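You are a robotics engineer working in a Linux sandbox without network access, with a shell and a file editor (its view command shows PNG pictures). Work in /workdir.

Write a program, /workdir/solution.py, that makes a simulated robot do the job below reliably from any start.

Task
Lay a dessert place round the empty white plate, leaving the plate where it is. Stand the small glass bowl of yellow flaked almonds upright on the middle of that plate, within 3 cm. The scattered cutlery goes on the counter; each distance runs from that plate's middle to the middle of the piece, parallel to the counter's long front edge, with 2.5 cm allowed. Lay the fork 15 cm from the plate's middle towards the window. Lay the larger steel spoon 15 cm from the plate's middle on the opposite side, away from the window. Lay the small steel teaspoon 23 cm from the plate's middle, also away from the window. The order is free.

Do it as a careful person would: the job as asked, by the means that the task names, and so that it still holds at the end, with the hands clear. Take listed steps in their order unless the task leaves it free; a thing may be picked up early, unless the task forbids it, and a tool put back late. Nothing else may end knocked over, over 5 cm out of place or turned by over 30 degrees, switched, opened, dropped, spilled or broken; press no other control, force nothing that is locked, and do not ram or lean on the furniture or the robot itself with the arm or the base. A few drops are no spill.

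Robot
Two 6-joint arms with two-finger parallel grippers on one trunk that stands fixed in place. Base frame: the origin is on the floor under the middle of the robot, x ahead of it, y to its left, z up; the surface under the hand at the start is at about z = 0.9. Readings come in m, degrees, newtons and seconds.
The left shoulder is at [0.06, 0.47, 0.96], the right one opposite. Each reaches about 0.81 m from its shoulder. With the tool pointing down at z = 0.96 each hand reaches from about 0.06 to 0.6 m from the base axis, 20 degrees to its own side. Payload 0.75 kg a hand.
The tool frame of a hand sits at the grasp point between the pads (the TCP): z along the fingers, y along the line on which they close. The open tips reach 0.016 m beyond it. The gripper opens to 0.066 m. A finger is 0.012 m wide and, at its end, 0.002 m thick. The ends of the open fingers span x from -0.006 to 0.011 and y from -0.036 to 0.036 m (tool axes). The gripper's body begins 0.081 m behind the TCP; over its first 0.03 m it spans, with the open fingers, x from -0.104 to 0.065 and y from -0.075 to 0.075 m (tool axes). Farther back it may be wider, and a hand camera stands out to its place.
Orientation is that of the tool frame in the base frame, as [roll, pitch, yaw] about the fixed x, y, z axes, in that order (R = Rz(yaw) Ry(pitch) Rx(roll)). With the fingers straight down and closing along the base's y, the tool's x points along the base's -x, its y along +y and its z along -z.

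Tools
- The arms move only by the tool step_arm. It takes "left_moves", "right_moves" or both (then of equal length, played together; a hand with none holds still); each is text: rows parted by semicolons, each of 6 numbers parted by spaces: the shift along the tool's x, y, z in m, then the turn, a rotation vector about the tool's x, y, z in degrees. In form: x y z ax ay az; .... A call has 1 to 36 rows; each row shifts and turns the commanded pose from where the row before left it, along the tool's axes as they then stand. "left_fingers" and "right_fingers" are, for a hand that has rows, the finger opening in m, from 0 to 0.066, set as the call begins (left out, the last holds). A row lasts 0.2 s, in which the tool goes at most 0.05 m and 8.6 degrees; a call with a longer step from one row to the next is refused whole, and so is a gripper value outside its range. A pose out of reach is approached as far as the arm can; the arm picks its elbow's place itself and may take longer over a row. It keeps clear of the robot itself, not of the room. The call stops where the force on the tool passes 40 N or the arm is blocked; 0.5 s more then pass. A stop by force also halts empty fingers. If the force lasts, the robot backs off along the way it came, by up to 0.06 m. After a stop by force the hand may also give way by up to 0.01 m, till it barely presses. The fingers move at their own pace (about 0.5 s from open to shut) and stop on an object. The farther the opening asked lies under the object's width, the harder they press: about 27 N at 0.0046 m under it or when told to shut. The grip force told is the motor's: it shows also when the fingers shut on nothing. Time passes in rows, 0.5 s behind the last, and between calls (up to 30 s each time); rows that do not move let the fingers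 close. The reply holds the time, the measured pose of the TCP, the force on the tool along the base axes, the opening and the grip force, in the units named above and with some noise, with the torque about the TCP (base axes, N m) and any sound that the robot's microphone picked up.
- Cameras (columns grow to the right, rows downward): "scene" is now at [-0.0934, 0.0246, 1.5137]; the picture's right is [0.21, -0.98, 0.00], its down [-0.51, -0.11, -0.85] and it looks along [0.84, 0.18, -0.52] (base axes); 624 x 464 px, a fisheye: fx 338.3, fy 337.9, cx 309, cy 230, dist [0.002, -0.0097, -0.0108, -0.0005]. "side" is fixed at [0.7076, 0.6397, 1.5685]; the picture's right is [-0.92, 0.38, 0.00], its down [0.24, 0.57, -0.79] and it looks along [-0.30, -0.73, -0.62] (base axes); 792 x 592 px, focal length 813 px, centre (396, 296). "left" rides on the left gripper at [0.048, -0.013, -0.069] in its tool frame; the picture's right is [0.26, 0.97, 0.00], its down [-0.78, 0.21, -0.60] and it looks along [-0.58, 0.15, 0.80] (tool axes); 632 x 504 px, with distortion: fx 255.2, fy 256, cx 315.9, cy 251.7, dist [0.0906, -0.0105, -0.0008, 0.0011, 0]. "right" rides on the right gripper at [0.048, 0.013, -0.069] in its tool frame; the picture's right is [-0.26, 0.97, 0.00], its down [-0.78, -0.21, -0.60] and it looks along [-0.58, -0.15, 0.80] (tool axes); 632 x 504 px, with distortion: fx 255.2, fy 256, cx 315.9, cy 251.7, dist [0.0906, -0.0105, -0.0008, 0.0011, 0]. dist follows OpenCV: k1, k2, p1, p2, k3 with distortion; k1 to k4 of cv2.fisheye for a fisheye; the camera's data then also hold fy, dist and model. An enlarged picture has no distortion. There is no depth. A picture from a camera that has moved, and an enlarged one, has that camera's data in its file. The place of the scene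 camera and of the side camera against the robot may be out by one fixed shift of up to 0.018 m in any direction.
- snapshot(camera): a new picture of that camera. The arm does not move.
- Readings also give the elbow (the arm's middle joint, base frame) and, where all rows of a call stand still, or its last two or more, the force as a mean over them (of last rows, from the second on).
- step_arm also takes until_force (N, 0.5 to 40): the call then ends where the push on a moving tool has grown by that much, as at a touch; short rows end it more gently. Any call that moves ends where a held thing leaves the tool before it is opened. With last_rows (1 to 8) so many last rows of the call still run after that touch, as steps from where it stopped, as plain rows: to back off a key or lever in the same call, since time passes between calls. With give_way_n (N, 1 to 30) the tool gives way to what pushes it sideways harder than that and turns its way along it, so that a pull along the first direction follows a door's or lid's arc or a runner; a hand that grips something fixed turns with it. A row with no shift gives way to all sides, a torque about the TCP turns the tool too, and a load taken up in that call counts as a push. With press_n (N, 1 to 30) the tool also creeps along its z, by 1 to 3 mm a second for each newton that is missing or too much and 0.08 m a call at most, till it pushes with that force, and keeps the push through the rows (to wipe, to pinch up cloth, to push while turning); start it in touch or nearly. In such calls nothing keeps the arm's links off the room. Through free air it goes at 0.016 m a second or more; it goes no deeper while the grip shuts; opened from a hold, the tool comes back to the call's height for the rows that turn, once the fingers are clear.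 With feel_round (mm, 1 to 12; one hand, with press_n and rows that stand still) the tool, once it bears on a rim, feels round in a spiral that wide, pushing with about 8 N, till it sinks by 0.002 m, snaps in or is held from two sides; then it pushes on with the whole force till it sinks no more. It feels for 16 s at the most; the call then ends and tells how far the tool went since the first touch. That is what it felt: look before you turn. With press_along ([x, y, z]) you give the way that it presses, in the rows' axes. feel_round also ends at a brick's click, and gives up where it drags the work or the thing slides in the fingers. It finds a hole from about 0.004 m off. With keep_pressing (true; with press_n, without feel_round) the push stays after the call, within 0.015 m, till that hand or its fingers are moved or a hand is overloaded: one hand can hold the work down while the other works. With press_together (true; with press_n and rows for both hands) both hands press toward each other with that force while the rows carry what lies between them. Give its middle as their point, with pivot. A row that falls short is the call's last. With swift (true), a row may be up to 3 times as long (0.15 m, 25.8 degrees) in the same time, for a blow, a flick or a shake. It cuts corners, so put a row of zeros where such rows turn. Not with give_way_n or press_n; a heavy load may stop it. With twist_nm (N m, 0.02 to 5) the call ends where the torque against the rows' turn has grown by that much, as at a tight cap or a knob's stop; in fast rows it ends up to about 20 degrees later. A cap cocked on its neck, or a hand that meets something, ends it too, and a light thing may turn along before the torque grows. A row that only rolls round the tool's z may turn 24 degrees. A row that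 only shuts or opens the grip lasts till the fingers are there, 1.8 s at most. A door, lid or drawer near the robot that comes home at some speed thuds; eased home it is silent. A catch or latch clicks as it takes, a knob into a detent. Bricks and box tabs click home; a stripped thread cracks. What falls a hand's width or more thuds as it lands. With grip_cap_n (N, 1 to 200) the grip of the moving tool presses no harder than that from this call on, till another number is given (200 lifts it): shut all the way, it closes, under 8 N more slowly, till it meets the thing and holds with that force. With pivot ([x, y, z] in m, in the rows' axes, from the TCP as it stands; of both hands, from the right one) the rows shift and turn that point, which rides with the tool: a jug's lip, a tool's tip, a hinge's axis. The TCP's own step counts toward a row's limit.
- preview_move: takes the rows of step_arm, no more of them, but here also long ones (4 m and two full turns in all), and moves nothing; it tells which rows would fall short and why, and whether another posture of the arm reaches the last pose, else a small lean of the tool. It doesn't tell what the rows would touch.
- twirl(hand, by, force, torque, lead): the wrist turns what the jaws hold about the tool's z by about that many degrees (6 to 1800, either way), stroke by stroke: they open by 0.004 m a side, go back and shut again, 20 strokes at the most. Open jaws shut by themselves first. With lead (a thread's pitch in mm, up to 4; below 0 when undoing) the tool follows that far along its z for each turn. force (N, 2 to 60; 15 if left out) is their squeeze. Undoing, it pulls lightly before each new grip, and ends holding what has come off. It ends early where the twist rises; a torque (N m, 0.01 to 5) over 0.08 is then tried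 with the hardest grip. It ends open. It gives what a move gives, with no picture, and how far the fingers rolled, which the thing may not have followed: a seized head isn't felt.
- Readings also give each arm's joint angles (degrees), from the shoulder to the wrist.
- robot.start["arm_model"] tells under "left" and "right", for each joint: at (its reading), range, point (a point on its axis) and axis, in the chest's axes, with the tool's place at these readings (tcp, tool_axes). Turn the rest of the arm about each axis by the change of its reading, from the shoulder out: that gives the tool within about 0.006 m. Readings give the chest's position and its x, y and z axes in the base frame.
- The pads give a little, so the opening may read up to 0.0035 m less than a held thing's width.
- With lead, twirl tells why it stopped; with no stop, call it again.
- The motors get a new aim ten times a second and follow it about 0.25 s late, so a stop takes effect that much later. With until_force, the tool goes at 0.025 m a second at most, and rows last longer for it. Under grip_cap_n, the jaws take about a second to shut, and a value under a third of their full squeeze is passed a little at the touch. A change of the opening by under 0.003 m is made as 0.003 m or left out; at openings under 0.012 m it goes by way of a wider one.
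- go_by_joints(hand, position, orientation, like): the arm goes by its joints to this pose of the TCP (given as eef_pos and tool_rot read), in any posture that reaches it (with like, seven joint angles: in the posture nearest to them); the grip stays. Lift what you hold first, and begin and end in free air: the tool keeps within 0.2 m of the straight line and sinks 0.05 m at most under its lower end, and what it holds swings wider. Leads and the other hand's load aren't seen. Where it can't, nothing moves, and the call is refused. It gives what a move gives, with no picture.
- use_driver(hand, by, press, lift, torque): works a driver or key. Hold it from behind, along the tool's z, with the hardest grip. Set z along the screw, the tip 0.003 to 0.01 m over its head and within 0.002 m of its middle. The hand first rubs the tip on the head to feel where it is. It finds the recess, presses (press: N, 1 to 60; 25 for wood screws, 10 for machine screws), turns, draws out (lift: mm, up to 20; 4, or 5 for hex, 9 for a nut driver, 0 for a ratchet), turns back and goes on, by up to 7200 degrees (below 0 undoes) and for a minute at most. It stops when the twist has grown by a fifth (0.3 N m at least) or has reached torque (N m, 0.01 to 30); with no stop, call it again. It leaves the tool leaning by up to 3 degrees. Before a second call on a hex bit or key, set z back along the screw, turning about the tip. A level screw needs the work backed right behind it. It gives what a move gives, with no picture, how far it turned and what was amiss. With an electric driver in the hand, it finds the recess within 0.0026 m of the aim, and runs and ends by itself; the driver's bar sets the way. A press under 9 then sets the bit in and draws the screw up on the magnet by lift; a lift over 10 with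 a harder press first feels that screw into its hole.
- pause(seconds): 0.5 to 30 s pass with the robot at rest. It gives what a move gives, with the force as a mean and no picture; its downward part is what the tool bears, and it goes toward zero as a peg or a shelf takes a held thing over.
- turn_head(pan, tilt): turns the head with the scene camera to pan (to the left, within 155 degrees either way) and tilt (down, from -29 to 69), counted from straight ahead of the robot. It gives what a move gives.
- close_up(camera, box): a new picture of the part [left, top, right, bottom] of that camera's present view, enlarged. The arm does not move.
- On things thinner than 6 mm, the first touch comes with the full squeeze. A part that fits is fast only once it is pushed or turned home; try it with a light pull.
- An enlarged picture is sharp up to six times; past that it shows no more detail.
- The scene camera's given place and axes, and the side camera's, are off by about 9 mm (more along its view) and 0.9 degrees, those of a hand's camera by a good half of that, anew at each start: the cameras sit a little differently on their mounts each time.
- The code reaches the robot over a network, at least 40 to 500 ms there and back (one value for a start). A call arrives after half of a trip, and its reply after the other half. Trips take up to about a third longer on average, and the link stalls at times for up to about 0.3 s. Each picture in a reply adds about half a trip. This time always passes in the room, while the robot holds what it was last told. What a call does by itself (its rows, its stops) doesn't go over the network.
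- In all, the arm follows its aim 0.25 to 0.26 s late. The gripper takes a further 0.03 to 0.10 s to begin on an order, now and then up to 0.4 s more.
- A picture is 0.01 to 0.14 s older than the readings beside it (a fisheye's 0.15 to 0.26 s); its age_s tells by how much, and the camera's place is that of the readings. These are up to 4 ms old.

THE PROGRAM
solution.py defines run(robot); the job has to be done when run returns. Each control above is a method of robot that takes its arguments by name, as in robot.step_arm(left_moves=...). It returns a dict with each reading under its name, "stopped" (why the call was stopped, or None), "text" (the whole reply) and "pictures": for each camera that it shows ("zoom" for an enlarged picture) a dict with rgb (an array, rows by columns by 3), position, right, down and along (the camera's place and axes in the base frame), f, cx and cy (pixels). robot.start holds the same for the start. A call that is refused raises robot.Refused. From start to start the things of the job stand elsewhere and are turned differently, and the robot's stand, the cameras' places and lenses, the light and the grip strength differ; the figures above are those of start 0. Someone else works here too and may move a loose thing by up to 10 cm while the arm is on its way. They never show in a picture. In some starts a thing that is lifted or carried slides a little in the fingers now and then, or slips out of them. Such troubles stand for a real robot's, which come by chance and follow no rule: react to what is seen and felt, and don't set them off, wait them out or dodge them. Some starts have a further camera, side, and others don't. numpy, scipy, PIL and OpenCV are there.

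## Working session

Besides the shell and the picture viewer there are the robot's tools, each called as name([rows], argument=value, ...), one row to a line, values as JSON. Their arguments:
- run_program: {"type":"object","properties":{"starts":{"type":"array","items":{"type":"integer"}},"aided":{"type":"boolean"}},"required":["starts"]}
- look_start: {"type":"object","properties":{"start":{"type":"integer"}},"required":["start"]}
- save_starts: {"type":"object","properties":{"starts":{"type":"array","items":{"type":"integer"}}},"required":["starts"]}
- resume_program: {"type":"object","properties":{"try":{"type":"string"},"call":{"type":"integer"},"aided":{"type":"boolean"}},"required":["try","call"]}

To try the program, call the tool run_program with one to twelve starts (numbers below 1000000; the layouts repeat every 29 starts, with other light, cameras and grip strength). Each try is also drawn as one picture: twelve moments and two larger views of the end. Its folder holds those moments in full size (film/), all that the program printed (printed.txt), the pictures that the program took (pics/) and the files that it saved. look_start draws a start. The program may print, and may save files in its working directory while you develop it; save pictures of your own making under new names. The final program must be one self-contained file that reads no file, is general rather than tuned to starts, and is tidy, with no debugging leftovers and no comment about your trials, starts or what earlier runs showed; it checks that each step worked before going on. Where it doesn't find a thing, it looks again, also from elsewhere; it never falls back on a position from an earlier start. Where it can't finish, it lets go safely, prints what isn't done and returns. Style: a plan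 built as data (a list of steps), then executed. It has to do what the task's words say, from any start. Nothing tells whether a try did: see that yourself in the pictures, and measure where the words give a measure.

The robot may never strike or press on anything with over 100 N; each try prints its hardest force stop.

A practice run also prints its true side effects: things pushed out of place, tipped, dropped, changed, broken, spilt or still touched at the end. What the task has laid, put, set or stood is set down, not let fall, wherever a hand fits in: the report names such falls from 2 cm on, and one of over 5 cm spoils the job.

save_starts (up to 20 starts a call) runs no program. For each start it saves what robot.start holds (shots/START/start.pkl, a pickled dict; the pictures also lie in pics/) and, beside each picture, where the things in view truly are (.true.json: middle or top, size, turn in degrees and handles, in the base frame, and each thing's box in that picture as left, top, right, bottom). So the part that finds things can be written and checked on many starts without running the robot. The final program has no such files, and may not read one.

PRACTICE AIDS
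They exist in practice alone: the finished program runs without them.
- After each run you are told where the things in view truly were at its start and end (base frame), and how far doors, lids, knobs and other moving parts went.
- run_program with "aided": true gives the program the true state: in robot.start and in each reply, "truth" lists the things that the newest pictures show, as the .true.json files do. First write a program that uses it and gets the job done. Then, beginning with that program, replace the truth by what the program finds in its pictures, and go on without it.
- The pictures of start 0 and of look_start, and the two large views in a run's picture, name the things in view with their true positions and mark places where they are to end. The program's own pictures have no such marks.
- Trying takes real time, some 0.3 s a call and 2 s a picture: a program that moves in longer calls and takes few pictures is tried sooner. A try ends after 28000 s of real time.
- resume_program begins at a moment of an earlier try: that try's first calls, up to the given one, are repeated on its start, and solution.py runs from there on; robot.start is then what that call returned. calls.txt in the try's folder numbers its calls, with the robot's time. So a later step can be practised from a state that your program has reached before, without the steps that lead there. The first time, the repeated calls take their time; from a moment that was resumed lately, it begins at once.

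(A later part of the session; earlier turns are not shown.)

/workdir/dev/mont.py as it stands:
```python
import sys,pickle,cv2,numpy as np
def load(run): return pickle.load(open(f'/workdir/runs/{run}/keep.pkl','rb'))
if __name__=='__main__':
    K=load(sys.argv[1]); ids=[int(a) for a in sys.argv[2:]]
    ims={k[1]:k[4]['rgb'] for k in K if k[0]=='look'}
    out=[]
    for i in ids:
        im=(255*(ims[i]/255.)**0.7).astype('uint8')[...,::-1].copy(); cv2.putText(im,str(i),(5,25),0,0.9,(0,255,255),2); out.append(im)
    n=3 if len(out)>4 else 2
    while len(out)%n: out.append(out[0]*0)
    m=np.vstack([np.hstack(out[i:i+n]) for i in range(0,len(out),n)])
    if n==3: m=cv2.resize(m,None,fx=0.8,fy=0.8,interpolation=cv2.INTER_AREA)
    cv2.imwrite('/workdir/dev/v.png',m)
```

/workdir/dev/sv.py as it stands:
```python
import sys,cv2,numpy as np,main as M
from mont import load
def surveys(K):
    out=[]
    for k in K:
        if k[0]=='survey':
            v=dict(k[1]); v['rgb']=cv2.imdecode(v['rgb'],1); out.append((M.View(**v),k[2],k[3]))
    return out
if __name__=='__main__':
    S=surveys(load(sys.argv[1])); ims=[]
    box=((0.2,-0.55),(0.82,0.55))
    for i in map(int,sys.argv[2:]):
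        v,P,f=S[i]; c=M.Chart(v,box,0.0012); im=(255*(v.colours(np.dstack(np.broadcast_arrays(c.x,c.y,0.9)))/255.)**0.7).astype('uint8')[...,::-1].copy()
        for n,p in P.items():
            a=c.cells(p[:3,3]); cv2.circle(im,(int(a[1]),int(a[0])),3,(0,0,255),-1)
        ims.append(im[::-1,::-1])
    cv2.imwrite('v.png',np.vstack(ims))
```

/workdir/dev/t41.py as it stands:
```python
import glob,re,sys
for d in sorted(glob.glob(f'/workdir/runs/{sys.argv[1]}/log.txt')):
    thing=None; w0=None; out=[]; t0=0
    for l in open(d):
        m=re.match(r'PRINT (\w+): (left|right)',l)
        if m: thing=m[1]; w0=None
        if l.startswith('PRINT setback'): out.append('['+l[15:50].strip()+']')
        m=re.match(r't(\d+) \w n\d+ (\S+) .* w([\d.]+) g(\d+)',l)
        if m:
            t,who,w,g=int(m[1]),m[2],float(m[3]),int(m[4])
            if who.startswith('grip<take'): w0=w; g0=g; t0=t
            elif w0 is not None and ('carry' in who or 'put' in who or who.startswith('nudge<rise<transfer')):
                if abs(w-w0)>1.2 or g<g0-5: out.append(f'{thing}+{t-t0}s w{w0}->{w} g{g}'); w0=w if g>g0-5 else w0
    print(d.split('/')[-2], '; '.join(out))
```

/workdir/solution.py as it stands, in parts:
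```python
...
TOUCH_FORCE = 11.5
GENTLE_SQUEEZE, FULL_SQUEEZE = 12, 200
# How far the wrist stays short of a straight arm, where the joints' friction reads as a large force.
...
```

View /workdir/dev/v.png

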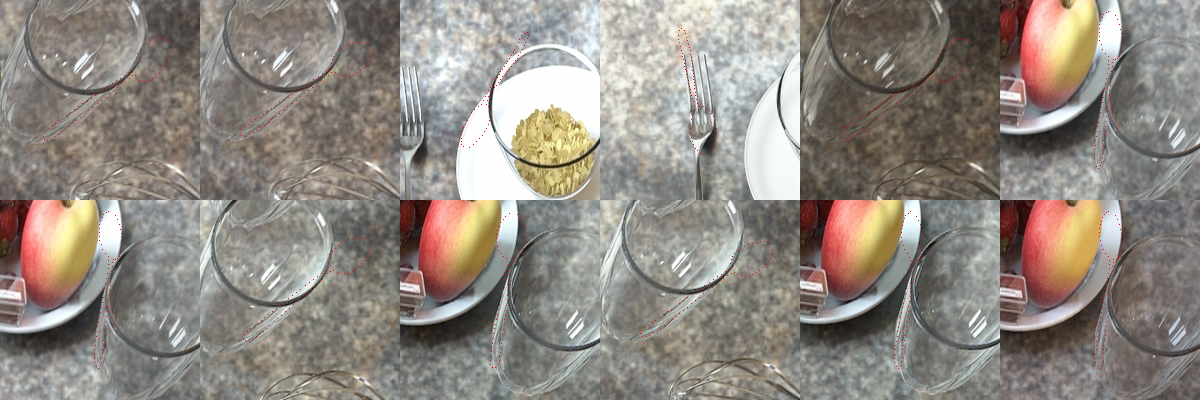

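```bash
cd /workdir/dev; echo $PYTHONPATH; python sv.py 020_start72 1 2
```

```text
(no output)
```

View /workdir/dev/v.png

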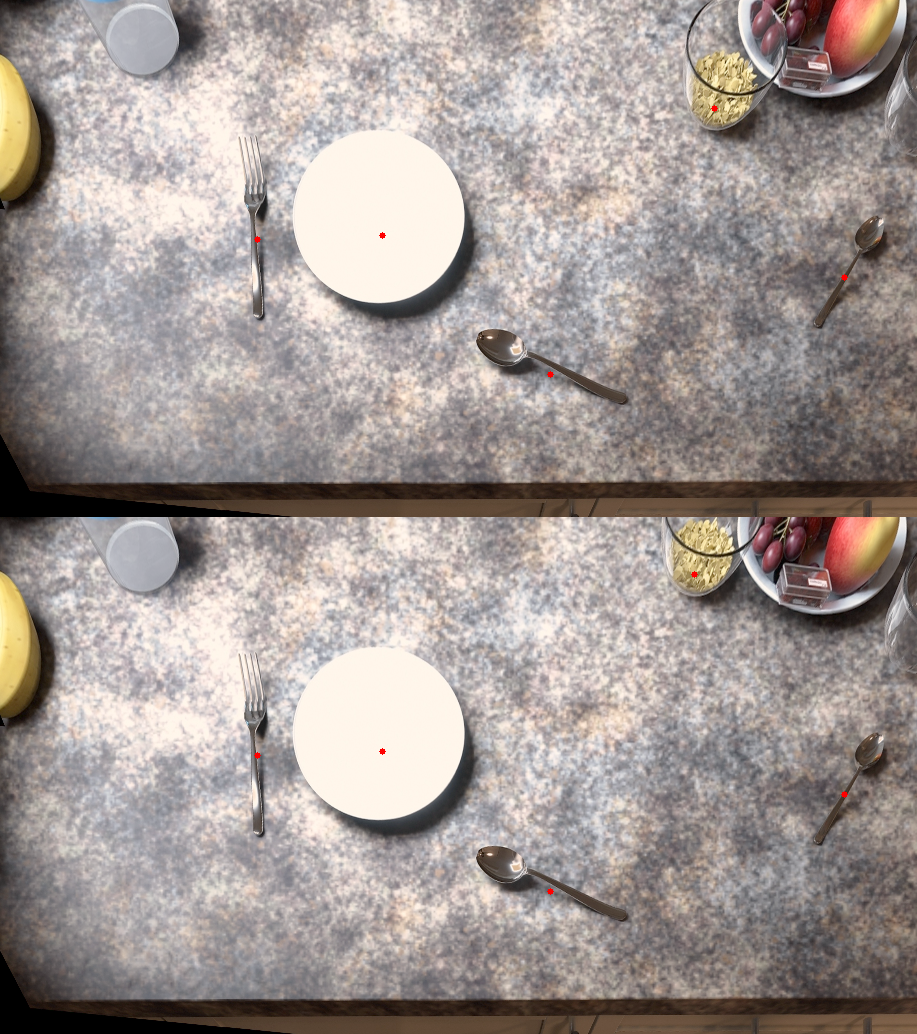

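```bash
cd /workdir; cat dev/mk.sh; dev/mk.sh d; sed -i 's/^GENTLE_SQUEEZE, FULL_SQUEEZE = 12, 200/GENTLE_SQUEEZE, FULL_SQUEEZE = 20, 200/' solution.py; grep -n "^GENTLE" solution.py
```

```text
#!/bin/bash
cd /workdir
if [ "$1" = d ]; then cat dev/main.py dev/debug.py > solution.py; else cp dev/main.py solution.py; fi
python3 -m py_compile solution.py && rm -rf __pycache__
595:GENTLE_SQUEEZE, FULL_SQUEEZE = 20, 200
```

run_program(starts=[70,72])

```text
start 70: the program ran to its end; ended at 548 s after 448 calls; force stops 0; side effects: none; picture: runs/021_start70/film.png
truly, at the start (base frame, m): smoked glass bowl middle [0.689, -0.159, 0.926], turned -90.0 degrees; side plate middle [0.533, 0.248, 0.91], turned -90.0 degrees; fork middle [0.335, 0.228, 0.911], turned -75.0 degrees; kitchen counter top [0.685, -0.35, 0.9], turned -90.0 degrees; spoon middle [0.279, 0.013, 0.909], turned 70.0 degrees; teaspoon middle [0.468, -0.301, 0.907], turned -30.0 degrees; whisk middle [0.575, -0.68, 0.927], turned 86.0 degrees; wooden spoon middle [0.517, -0.92, 0.908], turned 92.0 degrees; fluted glass bowl middle [0.7, -0.525, 0.928], turned -83.0 degrees; hob heat dial middle [0.668, -0.93, 0.937], turned to 210.0 degrees (shut 210.0, open 0.0); fluted glass bowl middle [0.659, -0.394, 0.928], turned -90.0 degrees
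truly, at the end (base frame, m): smoked glass bowl middle [0.533, 0.246, 0.933], turned -96.0 degrees; side plate middle [0.533, 0.248, 0.91], turned -90.0 degrees; fork middle [0.533, 0.396, 0.911], turned 0.0 degrees; kitchen counter top [0.685, -0.35, 0.9], turned -90.0 degrees; spoon middle [0.534, 0.098, 0.909], turned 0.0 degrees; teaspoon middle [0.534, 0.013, 0.907], turned -1.0 degrees
truly, parts that move: hob heat dial turns from 210 (shut) to 0 (open) degrees: 210 at the start, 210 to 210 on the way, 210 at the end; top counter drawer slides from 0 (shut) to 475 (open) mm: 0 at the start, 0 to 0 on the way, 0 at the end; baking cupboard door turns from 0 (shut) to 108 (open) degrees: 0 at the start, 0 to 0 on the way, 0 at the end; second counter drawer slides from 0 (shut) to 475 (open) mm: 0 at the start, 0 to 0 on the way, 0 at the end
bowl: right hand, to x 0.410, y -0.035
bowl: left hand, to x 0.534, y 0.250
fork: left hand, to x 0.534, y 0.400
spoon: left hand, to x 0.534, y 0.100
teaspoon: right hand, to x 0.410, y -0.105
setback: the teaspoon is not where it was
teaspoon: right hand, to x 0.410, y -0.105
teaspoon: left hand, to x 0.534, y 0.020
setback: the left arm stopped: stopped in row 2 (left hand): the held thing left the tool; the commanded pose is now the measured one
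teaspoon: left hand, to x 0.534, y 0.020
done: the place is laid

start 72: the program ran to its end; ended at 422 s after 315 calls; force stops 0; side effects: none; picture: runs/021_start72/film.png
truly, at the start (base frame, m): smoked glass bowl middle [0.689, -0.308, 0.926], turned -90.0 degrees; side plate middle [0.537, 0.09, 0.91], turned -90.0 degrees; fork middle [0.368, 0.155, 0.911], turned -75.0 degrees; kitchen counter top [0.685, -0.5, 0.9], turned -90.0 degrees; spoon middle [0.37, -0.112, 0.909], turned 70.0 degrees; teaspoon middle [0.485, -0.463, 0.907], turned -30.0 degrees; whisk middle [0.575, -0.83, 0.927], turned 86.0 degrees; wooden spoon middle [0.517, -1.07, 0.908], turned 92.0 degrees
truly, at the end (base frame, m): smoked glass bowl middle [0.533, 0.086, 0.933], turned -18.0 degrees; side plate middle [0.537, 0.09, 0.91], turned -90.0 degrees; fork middle [0.537, 0.24, 0.911], turned 1.0 degrees; kitchen counter top [0.685, -0.5, 0.9], turned -90.0 degrees; spoon middle [0.54, -0.057, 0.909], turned 0.0 degrees; teaspoon middle [0.54, -0.139, 0.907], turned 1.0 degrees; window handle middle [0.524, 0.679, 1.447], turned to 0.0 degrees (shut 0.0, open 90.0); top counter drawer middle [0.482, -0.5, 0.771], slid to 0.0 (shut 0.0, open 0.475); banana middle [0.65, 0.52, 0.919], turned 0.0 degrees
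truly, parts that move: window handle turns from 0 (shut) to 90 (open) degrees: 0 at the start, 0 to 0 on the way, 0 at the end; top counter drawer slides from 0 (shut) to 475 (open) mm: 0 at the start, 0 to 0 on the way, 0 at the end; baking cupboard door turns from 0 (shut) to 108 (open) degrees: 0 at the start, 0 to 0 on the way, 0 at the end
fork: left hand, to x 0.538, y 0.242
bowl: right hand, to x 0.340, y 0.070
bowl: left hand, to x 0.538, y 0.092
teaspoon: right hand, to x 0.539, y -0.138
spoon: right hand, to x 0.539, y -0.058
done: the place is laid
```

```bash
cd /workdir/dev; cat t42.py; for p in '01[56]_*' '01[789]_*' '020_*' '021_*'; do echo "== $p"; python t42.py "$p" bowl 2>&1 | cut -c1-200; done; python t41.py '021_*'
```

```text
import glob,re,sys,ast,numpy as np
for d in sorted(glob.glob(f'/workdir/runs/{sys.argv[1]}/log.txt')):
    thing=None; out=[]
    for l in open(d):
        m=re.match(r'PRINT (\w+): (left|right) hand, to x ([-\d.]+), y ([-\d.]+)',l)
        if m: thing=m[1]; side=m[2]; goal=1000*np.array([float(m[3]),float(m[4])]); fix=None; rot=''
        if l.startswith('PRINT setback'): thing=None
        m=re.match(r'\s+LOOK #\d+ put\S+ (\S+)',l)
        if m: fix=m[1]
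        m=re.match(r't\d+ \w n\d+ grip<let_go.* rot \[(.*?)\]',l)
        if m: rot=np.array(m[1].split(),float).round().astype(int)
        if l.startswith('SURVEY') and thing==(sys.argv[2] if len(sys.argv)>2 else 'bowl'):
            p=ast.literal_eval(l[7:])
            if thing in p:
                e=np.array(p[thing][:2])-goal
                out.append(f'{side[0]} {"P" if p[thing][2]>903 else "c"} {fix} e{e.round().astype(int)}={np.hypot(*e):.0f} r{rot}')
            thing=None
    print(d.split('/')[-2], ' | '.join(out))
== 01[56]_*
015_start29 r c n28 e[6 7]=9 r[ 28 -21  24] | l P FAILED e[ 2 -4]=4 r[ 12 -15 -99]
015_start3 r c n55 e[3 2]=4 r[  4 -50  84] | l P FAILED e[-3 -4]=5 r[-16   1  -9]
015_start30 r c n63 e[ 5 10]=11 r[  8 -40  72] | l P FAILED e[1 5]=5 r[ 12 -14 -99]
015_start31 r c FAILED e[11  5]=12 r[  2 -46  84] | l P FAILED e[ 0 -6]=6 r[  1 -35 -83]
015_start33 r c n41 e[3 1]=3 r[-10 -26  71] | l P FAILED e[10  0]=10 r[-14 -15  22]
015_start41 r c n33 e[8 7]=11 r[  5 -44  73] | l P FAILED e[-5 -3]=6 r[ 16  -6 -39]
015_start43 r c n22 e[7 4]=8 r[  0 -36  83] | l P FAILED e[-2  4]=4 r[ 12 -14 -98]
015_start48 r c n73 e[1 3]=3 r[ 16 -45 102] | l P FAILED e[ 4 -7]=8 r[   5  -28 -101]
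016_start32 
016_start34 r c n27 e[2 7]=7 r[ 28 -20  26] | l P n27 e[1 1]=1 r[ 15  -9 -69]
016_start35 r c n25 e[10 -4]=11 r[-27  -3  66] | l P n43 e[ 7 -9]=11 r[ -5 -43 -63]
016_start36 r P n37 e[15 12]=19 r[  8 -48  92] | l P FAILED e[10 -9]=13 r[   6  -31 -100]
016_start37 r c n72 e[5 3]=6 r[  8 -37  72] | l P FAILED e[5 1]=5 r[  14  -20 -109]
016_start38 r c FAILED e[15 -1]=15 r[-17 -16  79] | l P FAILED e[ 3 -4]=5 r[  13  -22 -118]
016_start39 r P FAILED e[ 8 10]=13 r[  6 -48  94]
016_start40 
016_start42 r c n26 e[-1  7]=7 r[26 -7 38] | l P n31 e[0 1]=1 r[ 12 -12 -79]
016_start44 r c n46 e[0 6]=6 r[ 26 -21  18] | l P n58 e[  3 -10]=10 r[-27 -31 -12]
016_start46 r c n24 e[ 8 -1]=8 r[-17 -16  79] | l P FAILED e[14 -2]=14 r[  1 -35 -82]
016_start47 r P n31 e[ 9 13]=16 r[  8 -43  94]
== 01[789]_*
017_start32 r c n53 e[12  6]=13 r | l P FAILED e[ 0 -4]=4 r
017_start36 r P n37 e[9 8]=12 r
017_start40 r P FAILED e[7 8]=11 r
018_start45 r c FAILED e[-1  7]=7 r | l P n26 e[ 1 -1]=1 r
018_start49 r P FAILED e[12  4]=13 r
018_start50 r P n32 e[11  5]=12 r
018_start51 r P FAILED e[-1  6]=6 r
018_start52 r c FAILED e[2 5]=5 r | l P FAILED e[4 3]=5 r
018_start53 r P FAILED e[9 7]=11 r
018_start54 r c n26 e[3 9]=9 r | l P FAILED e[8 5]=9 r
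018_start55 r P FAILED e[-1  9]=9 r
018_start56 r c n26 e[4 7]=8 r | l P FAILED e[3 1]=3 r
018_start57 r c n24 e[-3  6]=7 r | l P FAILED e[0 2]=2 r
019_start58 r c n57 e[6 8]=10 r | l P FAILED e[ 0 -3]=3 r
019_start59 r c n51 e[10  7]=12 r | l P FAILED e[-2  2]=3 r
019_start60 
019_start61 r c n57 e[9 5]=10 r | l P FAILED e[-3 -6]=7 r
019_start62 r c FAILED e[ 2 11]=11 r | l P FAILED e[ 1 -5]=5 r
019_start63 r c n26 e[1 7]=7 r | l P n25 e[1 1]=1 r
019_start64 r c n27 e[-3  2]=4 r | l P FAILED e[11 -6]=13 r
019_start65 r P n39 e[8 8]=11 r
019_start66 r c n50 e[6 8]=10 r | l P FAILED e[ 3 -2]=4 r
019_start67 r c n22 e[-2 10]=10 r | l P FAILED e[ 4 -6]=7 r
== 020_*
020_start60 r c n27 e[16  6]=17 r | l P n43 e[ 5 -7]=9 r
020_start68 r P FAILED e[12  6]=13 r
020_start69 r P FAILED e[5 7]=9 r
020_start70 r c n40 e[14 10]=17 r | l P FAILED e[-2 -4]=4 r
020_start71 r P n25 e[14  7]=16 r
020_start72 r c n36 e[13 10]=16 r | l P FAILED e[-3 -2]=4 r
020_start73 r c n32 e[6 9]=11 r | l P n33 e[  5 -11]=12 r
020_start74 r c n39 e[ 4 11]=12 r | l P n23 e[ 2 -1]=2 r
020_start75 r c n24 e[-1  5]=5 r | l P FAILED e[ 6 -5]=8 r
020_start77 r c n44 e[4 8]=9 r | l P FAILED e[ 6 -2]=6 r
== 021_*
021_start70 r c n41 e[11  7]=13 r | l P FAILED e[-4 -2]=4 r
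021_start72 r c FAILED e[11  4]=12 r | l P FAILED e[-6 -3]=7 r
021_start70 [the teaspoon is not where it was]; teaspoon+8s w5.0->0.0 g23; [the left arm stopped: stopped in ro]
021_start72 
```

```bash
cd /workdir; dev/mk.sh d; grep -n "^GENTLE" solution.py
```

```text
595:GENTLE_SQUEEZE, FULL_SQUEEZE = 12, 200
```

run_program(starts=[76,78,79,80,81,82,83,84,85,86])

```text
start 76: the program ran to its end; ended at 298 s after 253 calls; force stops 0; side effects: none; picture: runs/022_start76/film.png
truly, at the start (base frame, m): smoked glass bowl middle [0.689, -0.308, 0.926], turned -90.0 degrees; side plate middle [0.546, 0.047, 0.91], turned -90.0 degrees; fork middle [0.281, 0.174, 0.911], turned -75.0 degrees; kitchen counter top [0.685, -0.5, 0.9], turned -90.0 degrees; spoon middle [0.284, -0.181, 0.909], turned 70.0 degrees; teaspoon middle [0.502, -0.436, 0.907], turned -30.0 degrees; whisk middle [0.575, -0.83, 0.927], turned 86.0 degrees; wooden spoon middle [0.517, -1.07, 0.908], turned 92.0 degrees
truly, at the end (base frame, m): smoked glass bowl middle [0.558, 0.054, 0.933], turned -28.0 degrees; side plate middle [0.546, 0.047, 0.91], turned -90.0 degrees; fork middle [0.546, 0.196, 0.911], turned 0.0 degrees; kitchen counter top [0.685, -0.5, 0.9], turned -90.0 degrees; spoon middle [0.55, -0.101, 0.909], turned 0.0 degrees; teaspoon middle [0.546, -0.184, 0.907], turned 0.0 degrees; top counter drawer middle [0.482, -0.5, 0.771], slid to 0.0 (shut 0.0, open 0.475); window handle middle [0.524, 0.679, 1.447], turned to 0.0 degrees (shut 0.0, open 90.0)
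truly, parts that move: window handle turns from 0 (shut) to 90 (open) degrees: 0 at the start, 0 to 0 on the way, 0 at the end; top counter drawer slides from 0 (shut) to 475 (open) mm: 0 at the start, 0 to 0 on the way, 0 at the end; baking cupboard door turns from 0 (shut) to 108 (open) degrees: 0 at the start, 0 to 0 on the way, 0 at the end
fork: left hand, to x 0.552, y 0.196
spoon: right hand, to x 0.551, y -0.104
teaspoon: right hand, to x 0.550, y -0.184
bowl: right hand, to x 0.551, y 0.046
done: the place is laid

start 78: the program ran to its end; ended at 331 s after 247 calls; force stops 0; side effects: none; picture: runs/022_start78/film.png
truly, at the start (base frame, m): smoked glass bowl middle [0.689, -0.309, 0.926], turned -90.0 degrees; side plate middle [0.584, -0.058, 0.91], turned -90.0 degrees; fork middle [0.282, 0.157, 0.911], turned -75.0 degrees; kitchen counter top [0.685, -0.5, 0.9], turned -90.0 degrees; spoon middle [0.296, -0.162, 0.909], turned 70.0 degrees; teaspoon middle [0.539, -0.402, 0.907], turned -30.0 degrees; banana middle [0.65, 0.52, 0.919], turned 0.0 degrees; saffron box lid middle [0.697, -0.399, 0.93], turned -92.0 degrees; saffron box middle [0.696, -0.398, 0.925], turned -92.0 degrees; top counter drawer middle [0.482, -0.5, 0.771], slid to 0.0 (shut 0.0, open 0.475); food tub lid middle [0.77, 0.375, 0.97], turned -90.0 degrees; grape middle [0.728, -0.362, 0.927], turned -90.0 degrees; food tub middle [0.77, 0.375, 0.935], turned -90.0 degrees; fluted glass bowl middle [0.658, -0.544, 0.928], turned -90.0 degrees; window handle middle [0.524, 0.678, 1.447], turned to 0.0 degrees (shut 0.0, open 90.0); grape middle [0.735, -0.384, 0.933], turned -90.0 degrees
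truly, at the end (base frame, m): smoked glass bowl middle [0.595, -0.049, 0.933], turned -39.0 degrees; side plate middle [0.584, -0.058, 0.91], turned -90.0 degrees; fork middle [0.588, 0.092, 0.911], turned -1.0 degrees; kitchen counter top [0.685, -0.5, 0.9], turned -90.0 degrees; spoon middle [0.585, -0.208, 0.909], turned -1.0 degrees; teaspoon middle [0.585, -0.287, 0.907], turned 1.0 degrees; top counter drawer middle [0.482, -0.5, 0.771], slid to 0.0 (shut 0.0, open 0.475); window handle middle [0.524, 0.678, 1.447], turned to 0.0 degrees (shut 0.0, open 90.0)
truly, parts that move: top counter drawer slides from 0 (shut) to 475 (open) mm: 0 at the start, 0 to 0 on the way, 0 at the end; window handle turns from 0 (shut) to 90 (open) degrees: 0 at the start, 0 to 0 on the way, 0 at the end; baking cupboard door turns from 0 (shut) to 108 (open) degrees: 0 at the start, 0 to 0 on the way, 0 at the end
bowl: right hand, to x 0.587, y -0.057
fork: left hand, to x 0.588, y 0.093
spoon: right hand, to x 0.586, y -0.207
teaspoon: right hand, to x 0.586, y -0.287
done: the place is laid

start 79: the program ran to its end; ended at 367 s after 244 calls; force stops 0; side effects: none; picture: runs/022_start79/film.png
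truly, at the start (base frame, m): smoked glass bowl middle [0.689, -0.208, 0.926], turned -90.0 degrees; side plate middle [0.541, 0.053, 0.91], turned -90.0 degrees; fork middle [0.283, 0.134, 0.911], turned -75.0 degrees; kitchen counter top [0.685, -0.4, 0.9], turned -90.0 degrees; spoon middle [0.341, -0.17, 0.909], turned 70.0 degrees; teaspoon middle [0.481, -0.34, 0.907], turned -30.0 degrees; top counter drawer middle [0.482, -0.4, 0.771], slid to 0.0 (shut 0.0, open 0.475); saffron box lid middle [0.697, -0.299, 0.93], turned -92.0 degrees; saffron box middle [0.696, -0.298, 0.925], turned -92.0 degrees; fluted glass bowl middle [0.659, -0.443, 0.928], turned -90.0 degrees; grape middle [0.729, -0.262, 0.927], turned -90.0 degrees; grape middle [0.735, -0.284, 0.933], turned -90.0 degrees; grape middle [0.725, -0.315, 0.914], turned -90.0 degrees; grape middle [0.731, -0.281, 0.914], turned -90.0 degrees; apple middle [0.73, -0.352, 0.944], turned -90.0 degrees; grape middle [0.746, -0.251, 0.929], turned -90.0 degrees
truly, at the end (base frame, m): smoked glass bowl middle [0.552, 0.062, 0.933], turned -36.0 degrees; side plate middle [0.541, 0.053, 0.91], turned -90.0 degrees; fork middle [0.54, 0.202, 0.911], turned -1.0 degrees; kitchen counter top [0.685, -0.4, 0.9], turned -90.0 degrees; spoon middle [0.548, -0.094, 0.909], turned 0.0 degrees; teaspoon middle [0.542, -0.176, 0.907], turned 2.0 degrees; top counter drawer middle [0.482, -0.4, 0.771], slid to 0.0 (shut 0.0, open 0.475); fluted glass bowl middle [0.659, -0.443, 0.928], turned -90.0 degrees
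truly, parts that move: top counter drawer slides from 0 (shut) to 475 (open) mm: 0 at the start, 0 to 0 on the way, 0 at the end; baking cupboard door turns from 0 (shut) to 108 (open) degrees: 0 at the start, 0 to 0 on the way, 0 at the end; second counter drawer slides from 0 (shut) to 475 (open) mm: 0 at the start, 0 to 0 on the way, 0 at the end
fork: left hand, to x 0.541, y 0.202
teaspoon: right hand, to x 0.541, y -0.178
bowl: right hand, to x 0.541, y 0.052
spoon: right hand, to x 0.541, y -0.098
done: the place is laid

start 80: the program ran to its end; ended at 344 s after 246 calls; force stops 0; side effects: none; picture: runs/022_start80/film.png
truly, at the start (base frame, m): smoked glass bowl middle [0.689, -0.208, 0.926], turned -90.0 degrees; side plate middle [0.532, -0.041, 0.91], turned -90.0 degrees; fork middle [0.275, 0.066, 0.911], turned -75.0 degrees; kitchen counter top [0.685, -0.4, 0.9], turned -90.0 degrees; spoon middle [0.307, -0.195, 0.909], turned 70.0 degrees; teaspoon middle [0.477, -0.387, 0.907], turned -30.0 degrees
truly, at the end (base frame, m): smoked glass bowl middle [0.535, -0.034, 0.933], turned -45.0 degrees; side plate middle [0.532, -0.041, 0.91], turned -90.0 degrees; fork middle [0.532, 0.109, 0.911], turned 1.0 degrees; kitchen counter top [0.685, -0.4, 0.9], turned -90.0 degrees; spoon middle [0.533, -0.19, 0.909], turned 0.0 degrees; teaspoon middle [0.533, -0.269, 0.907], turned 0.0 degrees
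truly, parts that move: top counter drawer slides from 0 (shut) to 475 (open) mm: 0 at the start, 0 to 0 on the way, 0 at the end; baking cupboard door turns from 0 (shut) to 108 (open) degrees: 0 at the start, 0 to 0 on the way, 0 at the end; second counter drawer slides from 0 (shut) to 475 (open) mm: 0 at the start, 0 to 0 on the way, 0 at the end
bowl: right hand, to x 0.532, y -0.042
fork: left hand, to x 0.532, y 0.108
spoon: right hand, to x 0.533, y -0.192
teaspoon: right hand, to x 0.533, y -0.272
done: the place is laid

start 81: the program ran to its end; ended at 370 s after 312 calls; force stops 0; side effects: none; picture: runs/022_start81/film.png
truly, at the start (base frame, m): smoked glass bowl middle [0.689, -0.259, 0.926], turned -90.0 degrees; side plate middle [0.535, 0.08, 0.91], turned -90.0 degrees; fork middle [0.271, 0.171, 0.911], turned -75.0 degrees; kitchen counter top [0.685, -0.45, 0.9], turned -90.0 degrees; spoon middle [0.29, -0.136, 0.909], turned 70.0 degrees; teaspoon middle [0.315, -0.328, 0.907], turned -30.0 degrees; whisk middle [0.575, -0.78, 0.927], turned 86.0 degrees; wooden spoon middle [0.517, -1.02, 0.908], turned 92.0 degrees
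truly, at the end (base frame, m): smoked glass bowl middle [0.538, 0.078, 0.933], turned -20.0 degrees; side plate middle [0.535, 0.08, 0.91], turned -90.0 degrees; fork middle [0.534, 0.229, 0.911], turned 0.0 degrees; kitchen counter top [0.685, -0.45, 0.9], turned -90.0 degrees; spoon middle [0.539, -0.067, 0.909], turned -1.0 degrees; teaspoon middle [0.536, -0.149, 0.907], turned 0.0 degrees; top counter drawer middle [0.482, -0.45, 0.771], slid to 0.0 (shut 0.0, open 0.475)
truly, parts that move: top counter drawer slides from 0 (shut) to 475 (open) mm: 0 at the start, 0 to 0 on the way, 0 at the end; baking cupboard door turns from 0 (shut) to 108 (open) degrees: 0 at the start, 0 to 0 on the way, 0 at the end; second counter drawer slides from 0 (shut) to 475 (open) mm: 0 at the start, 0 to 0 on the way, 0 at the end
fork: left hand, to x 0.541, y 0.230
bowl: right hand, to x 0.340, y 0.070
bowl: left hand, to x 0.539, y 0.080
spoon: right hand, to x 0.538, y -0.070
teaspoon: right hand, to x 0.537, y -0.150
done: the place is laid

start 82: the program ran to its end; ended at 498 s after 348 calls; force stops 0; side effects: none; picture: runs/022_start82/film.png
truly, at the start (base frame, m): smoked glass bowl middle [0.689, -0.309, 0.926], turned -90.0 degrees; side plate middle [0.568, -0.06, 0.91], turned -90.0 degrees; fork middle [0.336, 0.095, 0.911], turned -75.0 degrees; kitchen counter top [0.685, -0.5, 0.9], turned -90.0 degrees; spoon middle [0.287, -0.173, 0.909], turned 70.0 degrees; teaspoon middle [0.355, -0.452, 0.907], turned -30.0 degrees
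truly, at the end (base frame, m): smoked glass bowl middle [0.578, -0.057, 0.933], turned -59.0 degrees; side plate middle [0.568, -0.06, 0.91], turned -90.0 degrees; fork middle [0.571, 0.089, 0.911], turned 1.0 degrees; kitchen counter top [0.685, -0.5, 0.9], turned -90.0 degrees; spoon middle [0.567, -0.201, 0.909], turned 4.0 degrees; teaspoon middle [0.567, -0.288, 0.907], turned 1.0 degrees; top counter drawer middle [0.482, -0.5, 0.771], slid to 0.0 (shut 0.0, open 0.475); window handle middle [0.524, 0.678, 1.447], turned to 0.0 degrees (shut 0.0, open 90.0); banana middle [0.65, 0.52, 0.919], turned 0.0 degrees
truly, parts that move: window handle turns from 0 (shut) to 90 (open) degrees: 0 at the start, 0 to 0 on the way, 0 at the end; top counter drawer slides from 0 (shut) to 475 (open) mm: 0 at the start, 0 to 0 on the way, 0 at the end; baking cupboard door turns from 0 (shut) to 108 (open) degrees: 0 at the start, 0 to 0 on the way, 0 at the end; second counter drawer slides from 0 (shut) to 475 (open) mm: 0 at the start, 0 to 0 on the way, 0 at the end
bowl: right hand, to x 0.570, y -0.061
fork: left hand, to x 0.571, y 0.089
spoon: right hand, to x 0.569, y -0.210
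teaspoon: right hand, to x 0.568, y -0.290
fork: left hand, to x 0.571, y 0.090
setback: the left arm stopped: stopped in row 2 (left hand): the held thing left the tool; the commanded pose is now the measured one
fork: left hand, to x 0.571, y 0.090
done: the place is laid

start 83: the program ran to its end; ended at 415 s after 308 calls; force stops 0; side effects: none; picture: runs/022_start83/film.png
truly, at the start (base frame, m): smoked glass bowl middle [0.689, -0.308, 0.926], turned -90.0 degrees; side plate middle [0.579, 0.079, 0.91], turned -90.0 degrees; fork middle [0.313, 0.159, 0.911], turned -75.0 degrees; kitchen counter top [0.685, -0.5, 0.9], turned -90.0 degrees; spoon middle [0.338, -0.165, 0.909], turned 70.0 degrees; teaspoon middle [0.459, -0.344, 0.907], turned -30.0 degrees; whisk middle [0.575, -0.83, 0.927], turned 86.0 degrees; wooden spoon middle [0.517, -1.07, 0.908], turned 92.0 degrees; fluted glass bowl middle [0.7, -0.675, 0.928], turned -83.0 degrees
truly, at the end (base frame, m): smoked glass bowl middle [0.586, 0.078, 0.933], turned -40.0 degrees; side plate middle [0.579, 0.079, 0.91], turned -90.0 degrees; fork middle [0.582, 0.229, 0.911], turned 1.0 degrees; kitchen counter top [0.685, -0.5, 0.9], turned -90.0 degrees; spoon middle [0.586, -0.069, 0.909], turned 0.0 degrees; teaspoon middle [0.582, -0.15, 0.907], turned 2.0 degrees; top counter drawer middle [0.482, -0.5, 0.771], slid to 0.0 (shut 0.0, open 0.475); window handle middle [0.524, 0.679, 1.447], turned to 0.0 degrees (shut 0.0, open 90.0); banana middle [0.65, 0.52, 0.919], turned 0.0 degrees
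truly, parts that move: window handle turns from 0 (shut) to 90 (open) degrees: 0 at the start, 0 to 0 on the way, 0 at the end; top counter drawer slides from 0 (shut) to 475 (open) mm: 0 at the start, 0 to 0 on the way, 0 at the end; baking cupboard door turns from 0 (shut) to 108 (open) degrees: 0 at the start, 0 to 0 on the way, 0 at the end; second counter drawer slides from 0 (shut) to 475 (open) mm: 0 at the start, 0 to 0 on the way, 0 at the end
bowl: right hand, to x 0.410, y -0.000
bowl: left hand, to x 0.585, y 0.077
fork: left hand, to x 0.586, y 0.227
teaspoon: right hand, to x 0.585, y -0.153
spoon: right hand, to x 0.585, y -0.073
done: the place is laid

start 84: the program ran to its end; ended at 399 s after 329 calls; force stops 0; side effects: none; picture: runs/022_start84/film.png
truly, at the start (base frame, m): smoked glass bowl middle [0.689, -0.308, 0.926], turned -90.0 degrees; side plate middle [0.552, -0.075, 0.91], turned -90.0 degrees; fork middle [0.344, 0.027, 0.911], turned -75.0 degrees; kitchen counter top [0.685, -0.5, 0.9], turned -90.0 degrees; spoon middle [0.362, -0.276, 0.909], turned 70.0 degrees; teaspoon middle [0.503, -0.39, 0.907], turned -30.0 degrees; banana middle [0.65, 0.52, 0.919], turned 0.0 degrees
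truly, at the end (base frame, m): smoked glass bowl middle [0.557, -0.069, 0.933], turned -64.0 degrees; side plate middle [0.552, -0.075, 0.91], turned -90.0 degrees; fork middle [0.553, 0.076, 0.911], turned 2.0 degrees; kitchen counter top [0.685, -0.5, 0.9], turned -90.0 degrees; spoon middle [0.552, -0.223, 0.909], turned 0.0 degrees; teaspoon middle [0.547, -0.303, 0.907], turned 1.0 degrees; window handle middle [0.524, 0.679, 1.447], turned to 0.0 degrees (shut 0.0, open 90.0); banana middle [0.65, 0.52, 0.919], turned 0.0 degrees; top counter drawer middle [0.482, -0.5, 0.771], slid to 0.0 (shut 0.0, open 0.475)
truly, parts that move: top counter drawer slides from 0 (shut) to 475 (open) mm: 0 at the start, 0 to 0 on the way, 0 at the end; baking cupboard door turns from 0 (shut) to 108 (open) degrees: 0 at the start, 0 to 0 on the way, 0 at the end; second counter drawer slides from 0 (shut) to 475 (open) mm: 0 at the start, 0 to 0 on the way, 0 at the end; window handle turns from 0 (shut) to 90 (open) degrees: 0 at the start, 0 to 0 on the way, 0 at the end
bowl: right hand, to x 0.554, y -0.075
setback: the right arm stopped: stopped in row 2 (right hand): the held thing left the tool; the commanded pose is now the measured one
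bowl: right hand, to x 0.554, y -0.075
fork: left hand, to x 0.554, y 0.075
spoon: right hand, to x 0.555, y -0.225
setback: the right arm stopped: stopped in row 2 (right hand): the held thing left the tool; the commanded pose is now the measured one
spoon: right hand, to x 0.555, y -0.225
teaspoon: right hand, to x 0.555, y -0.305
setback: the teaspoon is not where it was
teaspoon: right hand, to x 0.555, y -0.305
done: the place is laid

start 85: the program ran to its end; ended at 408 s after 294 calls; force stops 0; side effects: none; picture: runs/022_start85/film.png
truly, at the start (base frame, m): smoked glass bowl middle [0.689, -0.208, 0.926], turned -90.0 degrees; side plate middle [0.534, 0.059, 0.91], turned -90.0 degrees; fork middle [0.285, 0.171, 0.911], turned -75.0 degrees; kitchen counter top [0.685, -0.4, 0.9], turned -90.0 degrees; spoon middle [0.343, -0.233, 0.909], turned 70.0 degrees; teaspoon middle [0.541, -0.244, 0.907], turned -30.0 degrees; top counter drawer middle [0.482, -0.4, 0.771], slid to 0.0 (shut 0.0, open 0.475)
truly, at the end (base frame, m): smoked glass bowl middle [0.542, 0.073, 0.933], turned -36.0 degrees; side plate middle [0.534, 0.059, 0.91], turned -90.0 degrees; fork middle [0.539, 0.21, 0.911], turned -1.0 degrees; kitchen counter top [0.685, -0.4, 0.9], turned -90.0 degrees; spoon middle [0.538, -0.086, 0.909], turned 1.0 degrees; teaspoon middle [0.535, -0.169, 0.907], turned 1.0 degrees; top counter drawer middle [0.482, -0.4, 0.771], slid to 0.0 (shut 0.0, open 0.475); fluted glass bowl middle [0.659, -0.443, 0.928], turned -90.0 degrees
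truly, parts that move: top counter drawer slides from 0 (shut) to 475 (open) mm: 0 at the start, 0 to 0 on the way, 0 at the end; baking cupboard door turns from 0 (shut) to 108 (open) degrees: 0 at the start, 0 to 0 on the way, 0 at the end; second counter drawer slides from 0 (shut) to 475 (open) mm: 0 at the start, 0 to 0 on the way, 0 at the end
fork: left hand, to x 0.540, y 0.208
teaspoon: right hand, to x 0.537, y -0.172
bowl: right hand, to x 0.539, y 0.058
spoon: right hand, to x 0.538, y -0.093
setback: the spoon is not where it was
spoon: right hand, to x 0.537, y -0.093
setback: the spoon is not where it was
spoon: right hand, to x 0.537, y -0.093
setback: the spoon is not where it was
spoon: right hand, to x 0.537, y -0.093
done: the place is laid

start 86: the program ran to its end; ended at 420 s after 351 calls; force stops 0; side effects: none; picture: runs/022_start86/film.png
truly, at the start (base frame, m): smoked glass bowl middle [0.689, -0.259, 0.926], turned -90.0 degrees; side plate middle [0.56, 0.107, 0.91], turned -90.0 degrees; fork middle [0.34, 0.21, 0.911], turned -75.0 degrees; kitchen counter top [0.685, -0.45, 0.9], turned -90.0 degrees; spoon middle [0.41, -0.119, 0.909], turned 70.0 degrees; teaspoon middle [0.355, -0.346, 0.907], turned -30.0 degrees; whisk middle [0.575, -0.78, 0.927], turned 86.0 degrees; wooden spoon middle [0.517, -1.02, 0.908], turned 92.0 degrees; fluted glass bowl middle [0.7, -0.625, 0.928], turned -83.0 degrees
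truly, at the end (base frame, m): smoked glass bowl middle [0.562, 0.105, 0.933], turned -10.0 degrees; side plate middle [0.56, 0.107, 0.91], turned -90.0 degrees; fork middle [0.559, 0.255, 0.911], turned 0.0 degrees; kitchen counter top [0.685, -0.45, 0.9], turned -90.0 degrees; spoon middle [0.558, -0.052, 0.909], turned -17.0 degrees; teaspoon middle [0.562, -0.12, 0.907], turned -1.0 degrees; top counter drawer middle [0.482, -0.45, 0.771], slid to 0.0 (shut 0.0, open 0.475); fluted glass bowl middle [0.658, -0.494, 0.928], turned -90.0 degrees
truly, parts that move: top counter drawer slides from 0 (shut) to 475 (open) mm: 0 at the start, 0 to 0 on the way, 0 at the end; baking cupboard door turns from 0 (shut) to 108 (open) degrees: 0 at the start, 0 to 0 on the way, 0 at the end; second counter drawer slides from 0 (shut) to 475 (open) mm: 0 at the start, 0 to 0 on the way, 0 at the end
bowl: right hand, to x 0.340, y -0.000
setback: the right arm stopped: stopped in row 3 (right hand): the held thing left the tool; the commanded pose is now the measured one
bowl: right hand, to x 0.340, y -0.000
bowl: left hand, to x 0.564, y 0.107
fork: left hand, to x 0.565, y 0.257
spoon: right hand, to x 0.564, y -0.043
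teaspoon: right hand, to x 0.564, y -0.123
done: the place is laid
```

```bash
cd /workdir/dev; python t41.py '022_*'; cd ..; for s in 84 86; do echo == $s; grep -n -m1 -B6 -A7 "stopped in" runs/022_start$s/log.txt | cut -c1-250; done
```

```text
022_start76 
022_start78 
022_start79 
022_start80 
022_start81 
022_start82 spoon+22s w5.6->4.2 g33; fork+5s w7.6->0.0 g26; [the left arm stopped: stopped in ro]
022_start83 
022_start84 bowl+9s w2.7->0.0 g0; [the right arm stopped: stopped in r]; spoon+5s w7.3->0.0 g20; [the right arm stopped: stopped in r]; [the teaspoon is not where it was]
022_start85 [the spoon is not where it was]; [the spoon is not where it was]; [the spoon is not where it was]
022_start86 bowl+3s w3.3->0.0 g0; [the right arm stopped: stopped in r]; spoon+9s w6.4->1.3 g33
== 84
22-t40 r n3 nudge<rise<transfer<execute aim [ 642.3 -289.7  983.4] lag [ -1.2  -2.4 -38.6] rotlag [-1.9  3.9 -0.2] true [ 643.3 -289.4  948.1] rot [-11.1 -23.1  70.9] w2.7 g12 F[ -1.   -1.2 -11. ] 
23-t42 r n3 nudge<rise<transfer<execute aim [ 642.3 -289.7 1011.7] lag [ -0.1  -1.8 -35.9] rotlag [-1.8  3.6 -0.2] true [ 644.4 -288.8  979.1] rot [-12.1 -26.   70.5] w2.7 g12 F[ 9.2  2.4 -5.4] 
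24-t42 r n2 follow<carry<transfer<execute aim [ 639.3 -284.8 1011.7] lag [  1.8  -2.3 -33.7] rotlag [-1.7  3.3 -0.4] true [ 643.3 -284.4  981.3] rot [-12.1 -26.3  70.5] w2.7 g12 F[12.6  3.7 -4.5] 
25-t44 r n2 follow<carry<transfer<execute aim [ 629.2 -271.2 1009.3] lag [  2.2  -1.  -31.3] rotlag [-1.7  3.1 -0.1] true [ 633.6 -269.5  981.3] rot [-11.9 -26.1  71.6] w2.7 g12 F[28.8  9.8  2.9] 
26-t44 r n2 follow<carry<transfer<execute aim [ 616.4 -252.5 1006.8] lag [  1.9  -2.1 -31.4] rotlag [-1.8  2.7 -0.3] true [ 620.5 -251.9  978.7] rot [-11.9 -25.9  72.1] w2.7 g12 F[18.3  6.9 -2.8] 
27-t46 r n2 follow<carry<transfer<execute aim [ 601.4 -226.6 1006.8] lag [  2.5  -0.5 -31.6] rotlag [-1.8  2.6 -0.3] true [ 606.1 -224.4  978.5] rot [-11.3 -25.7  73.5] w2.7 g12 F[23.1 11.1  0. ] 
28:t48 r n2 follow<carry<transfer<execute aim [ 585.5 -200.8  980.1] lag [0. 0. 0.] rotlag [0. 0. 0.] true [ 587.7 -198.1  983.4] rot [-11.3 -25.7  75.1] w0.0 g0 F[7.9 4.2 3.2] stopped in row 2 (right hand): the held thing left the tool; the commande
29-t50 r n3 release<let_go<transfer<execute aim [ 585.5 -200.8  980.1] lag [ 0.   0.1 -0.2] rotlag [0. 0. 0.] true [ 587.7 -198.   983.2] rot [-11.3 -25.7  75.1] w40.2 g0 F[7.3 3.4 3.3] 
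30-t51 r n4 nudge<rise<let_go<transfer aim [ 585.5 -200.8 1025.1] lag [ -0.7  -1.  -18.7] rotlag [-1.   1.7 -0. ] true [ 587.  -199.1 1009.7] rot [-11.9 -28.2  74.8] w40.2 g0 F[ 2.9  0.2 -5.8] 
31-t52 r n2 nudge<rise<let_go<transfer aim [ 585.5 -200.8 1043.6] lag [  0.4  -0.3 -18.7] rotlag [-1.   1.8 -0.1] true [ 588.1 -198.4 1028.2] rot [-12.3 -30.1  74.5] w40.2 g0 F[-1.4 -1.5 -9.5] 
32-PRINT setback: the right arm stopped: stopped in row 2 (right hand): the held thing left the tool; the commanded pose is now the measured one
33-t56 r n16 follow<go<park<photograph aim [ 279.6 -469.7 1178.7] lag [ 0.7  0.4 -3.4] rotlag [ 0.7  0.1 -0.1] true [ 280.3 -469.3 1175.3] rot [-0.5 -1.6 24.8] w65.9 g0 F[ 4.9  2.  -1.5] 
34-SURVEY {'plate': [554.0, -75.0, 900.0, 0], 'bowl': [654.0, -215.0, 900.0, 0], 'fork': [343.0, 24.0, 900.0, -75], 'spoon': [363.0, -275.0, 900.0, 70], 'teaspoon': [505.0, -392.0, 900.0, -30]}
35-PRINT bowl: right hand, to x 0.554, y -0.075
== 86
18-t36 r n3 follow<go<take<transfer aim [ 635.3 -258.7  962.8] lag [-1.8 -2.9 -4.9] rotlag [-1.4  1.  -0. ] true [ 635.  -261.3  959.9] rot [ -7.  -25.5  90.8] w40.0 g0 F[-24.6  -8.4  -4. ] 
19-t37 r n2 follow<go<settle<take aim [ 639.3 -256.5  950.5] lag [ 0.8 -2.3  1.4] rotlag [-0.9 -0.1 -0.2] true [ 641.6 -258.5  953.9] rot [ -7.6 -27.1  90.5] w40.0 g0 F[3.7 0.8 6.3] 
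20-t38 r n2 follow<go<settle<take aim [ 636.6 -257.1  944.2] lag [ 0.7 -2.7 -2. ] rotlag [-1.  0.  0.] true [ 638.8 -259.5  944.2] rot [ -7.1 -25.7  90.9] w40.0 g0 F[-9.3 -3.4 -0.1] 
21-t42 r n6 grip<take<transfer<execute aim [ 636.6 -257.1  944.2] lag [-0.  -2.3 -6.3] rotlag [-1.   0.2 -0. ] true [ 638.1 -259.1  939.9] rot [ -7.  -25.5  90.9] w3.3 g14 F[-0.9 -0.7  1.3] 
22-   TAKEN bowl error [1.5 3.5 6.7] dz -7.7 rot [-0.4  0.1 -0.1] w3.3
23-t43 r n3 nudge<rise<transfer<execute aim [ 636.6 -257.1  976.2] lag [ -1.2  -1.9 -36.8] rotlag [-1.9  3.1 -0.1] true [ 636.9 -258.7  941.4] rot [ -6.8 -25.5  90.8] w3.3 g15 F[10.   3.2 -7.5] 
24:t45 r n3 nudge<rise<transfer<execute aim [ 637.2 -258.6  976. ] lag [0. 0. 0.] rotlag [0. 0. 0.] true [ 638.7 -258.3  978. ] rot [ -8.7 -28.6  91. ] w0.0 g0 F[-8.1 -3.1 -2.8] stopped in row 3 (right hand): the held thing left the tool; the command
25-t47 r n3 release<let_go<transfer<execute aim [ 637.2 -258.6  976. ] lag [-0.2  0.5  0. ] rotlag [ 0.2  0.1 -0.1] true [ 638.5 -257.8  978. ] rot [ -8.5 -28.6  90.9] w40.0 g0 F[6.6 3.4 2.3] 
26-t48 r n4 nudge<rise<let_go<transfer aim [ 637.2 -258.6 1021. ] lag [ -0.3   0.9 -22.2] rotlag [-0.4  2.3  0. ] true [ 638.4 -257.4 1000.8] rot [ -9.2 -30.7  90.9] w40.0 g0 F[ 0.2  0.4 -9. ] 
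27-t49 r n2 nudge<rise<let_go<transfer aim [ 637.2 -258.6 1043.2] lag [  0.5   1.  -22. ] rotlag [-0.4  2.1  0.1] true [ 639.2 -257.3 1023.2] rot [-10.2 -32.9  90.7] w40.0 g0 F[ 0.3  0.8 -7.9] 
28-PRINT setback: the right arm stopped: stopped in row 3 (right hand): the held thing left the tool; the commanded pose is now the measured one
29-t53 r n17 follow<go<park<photograph aim [ 279.5 -471.  1182. ] lag [ 1.6 -0.7 -0.3] rotlag [ 1.  -0.7  0.3] true [ 281.1 -471.7 1181.7] rot [-1.1 -1.8 25.7] w66.0 g0 F[11.   2.2 10.3] 
30-SURVEY {'plate': [564.0, 107.0, 900.0, 0], 'bowl': [711.0, -254.0, 900.0, 0], 'fork': [341.0, 208.0, 900.0, -75], 'spoon': [412.0, -118.0, 900.0, 70], 'teaspoon': [356.0, -350.0, 900.0, -30]}
31-PRINT bowl: right hand, to x 0.340, y -0.000
```

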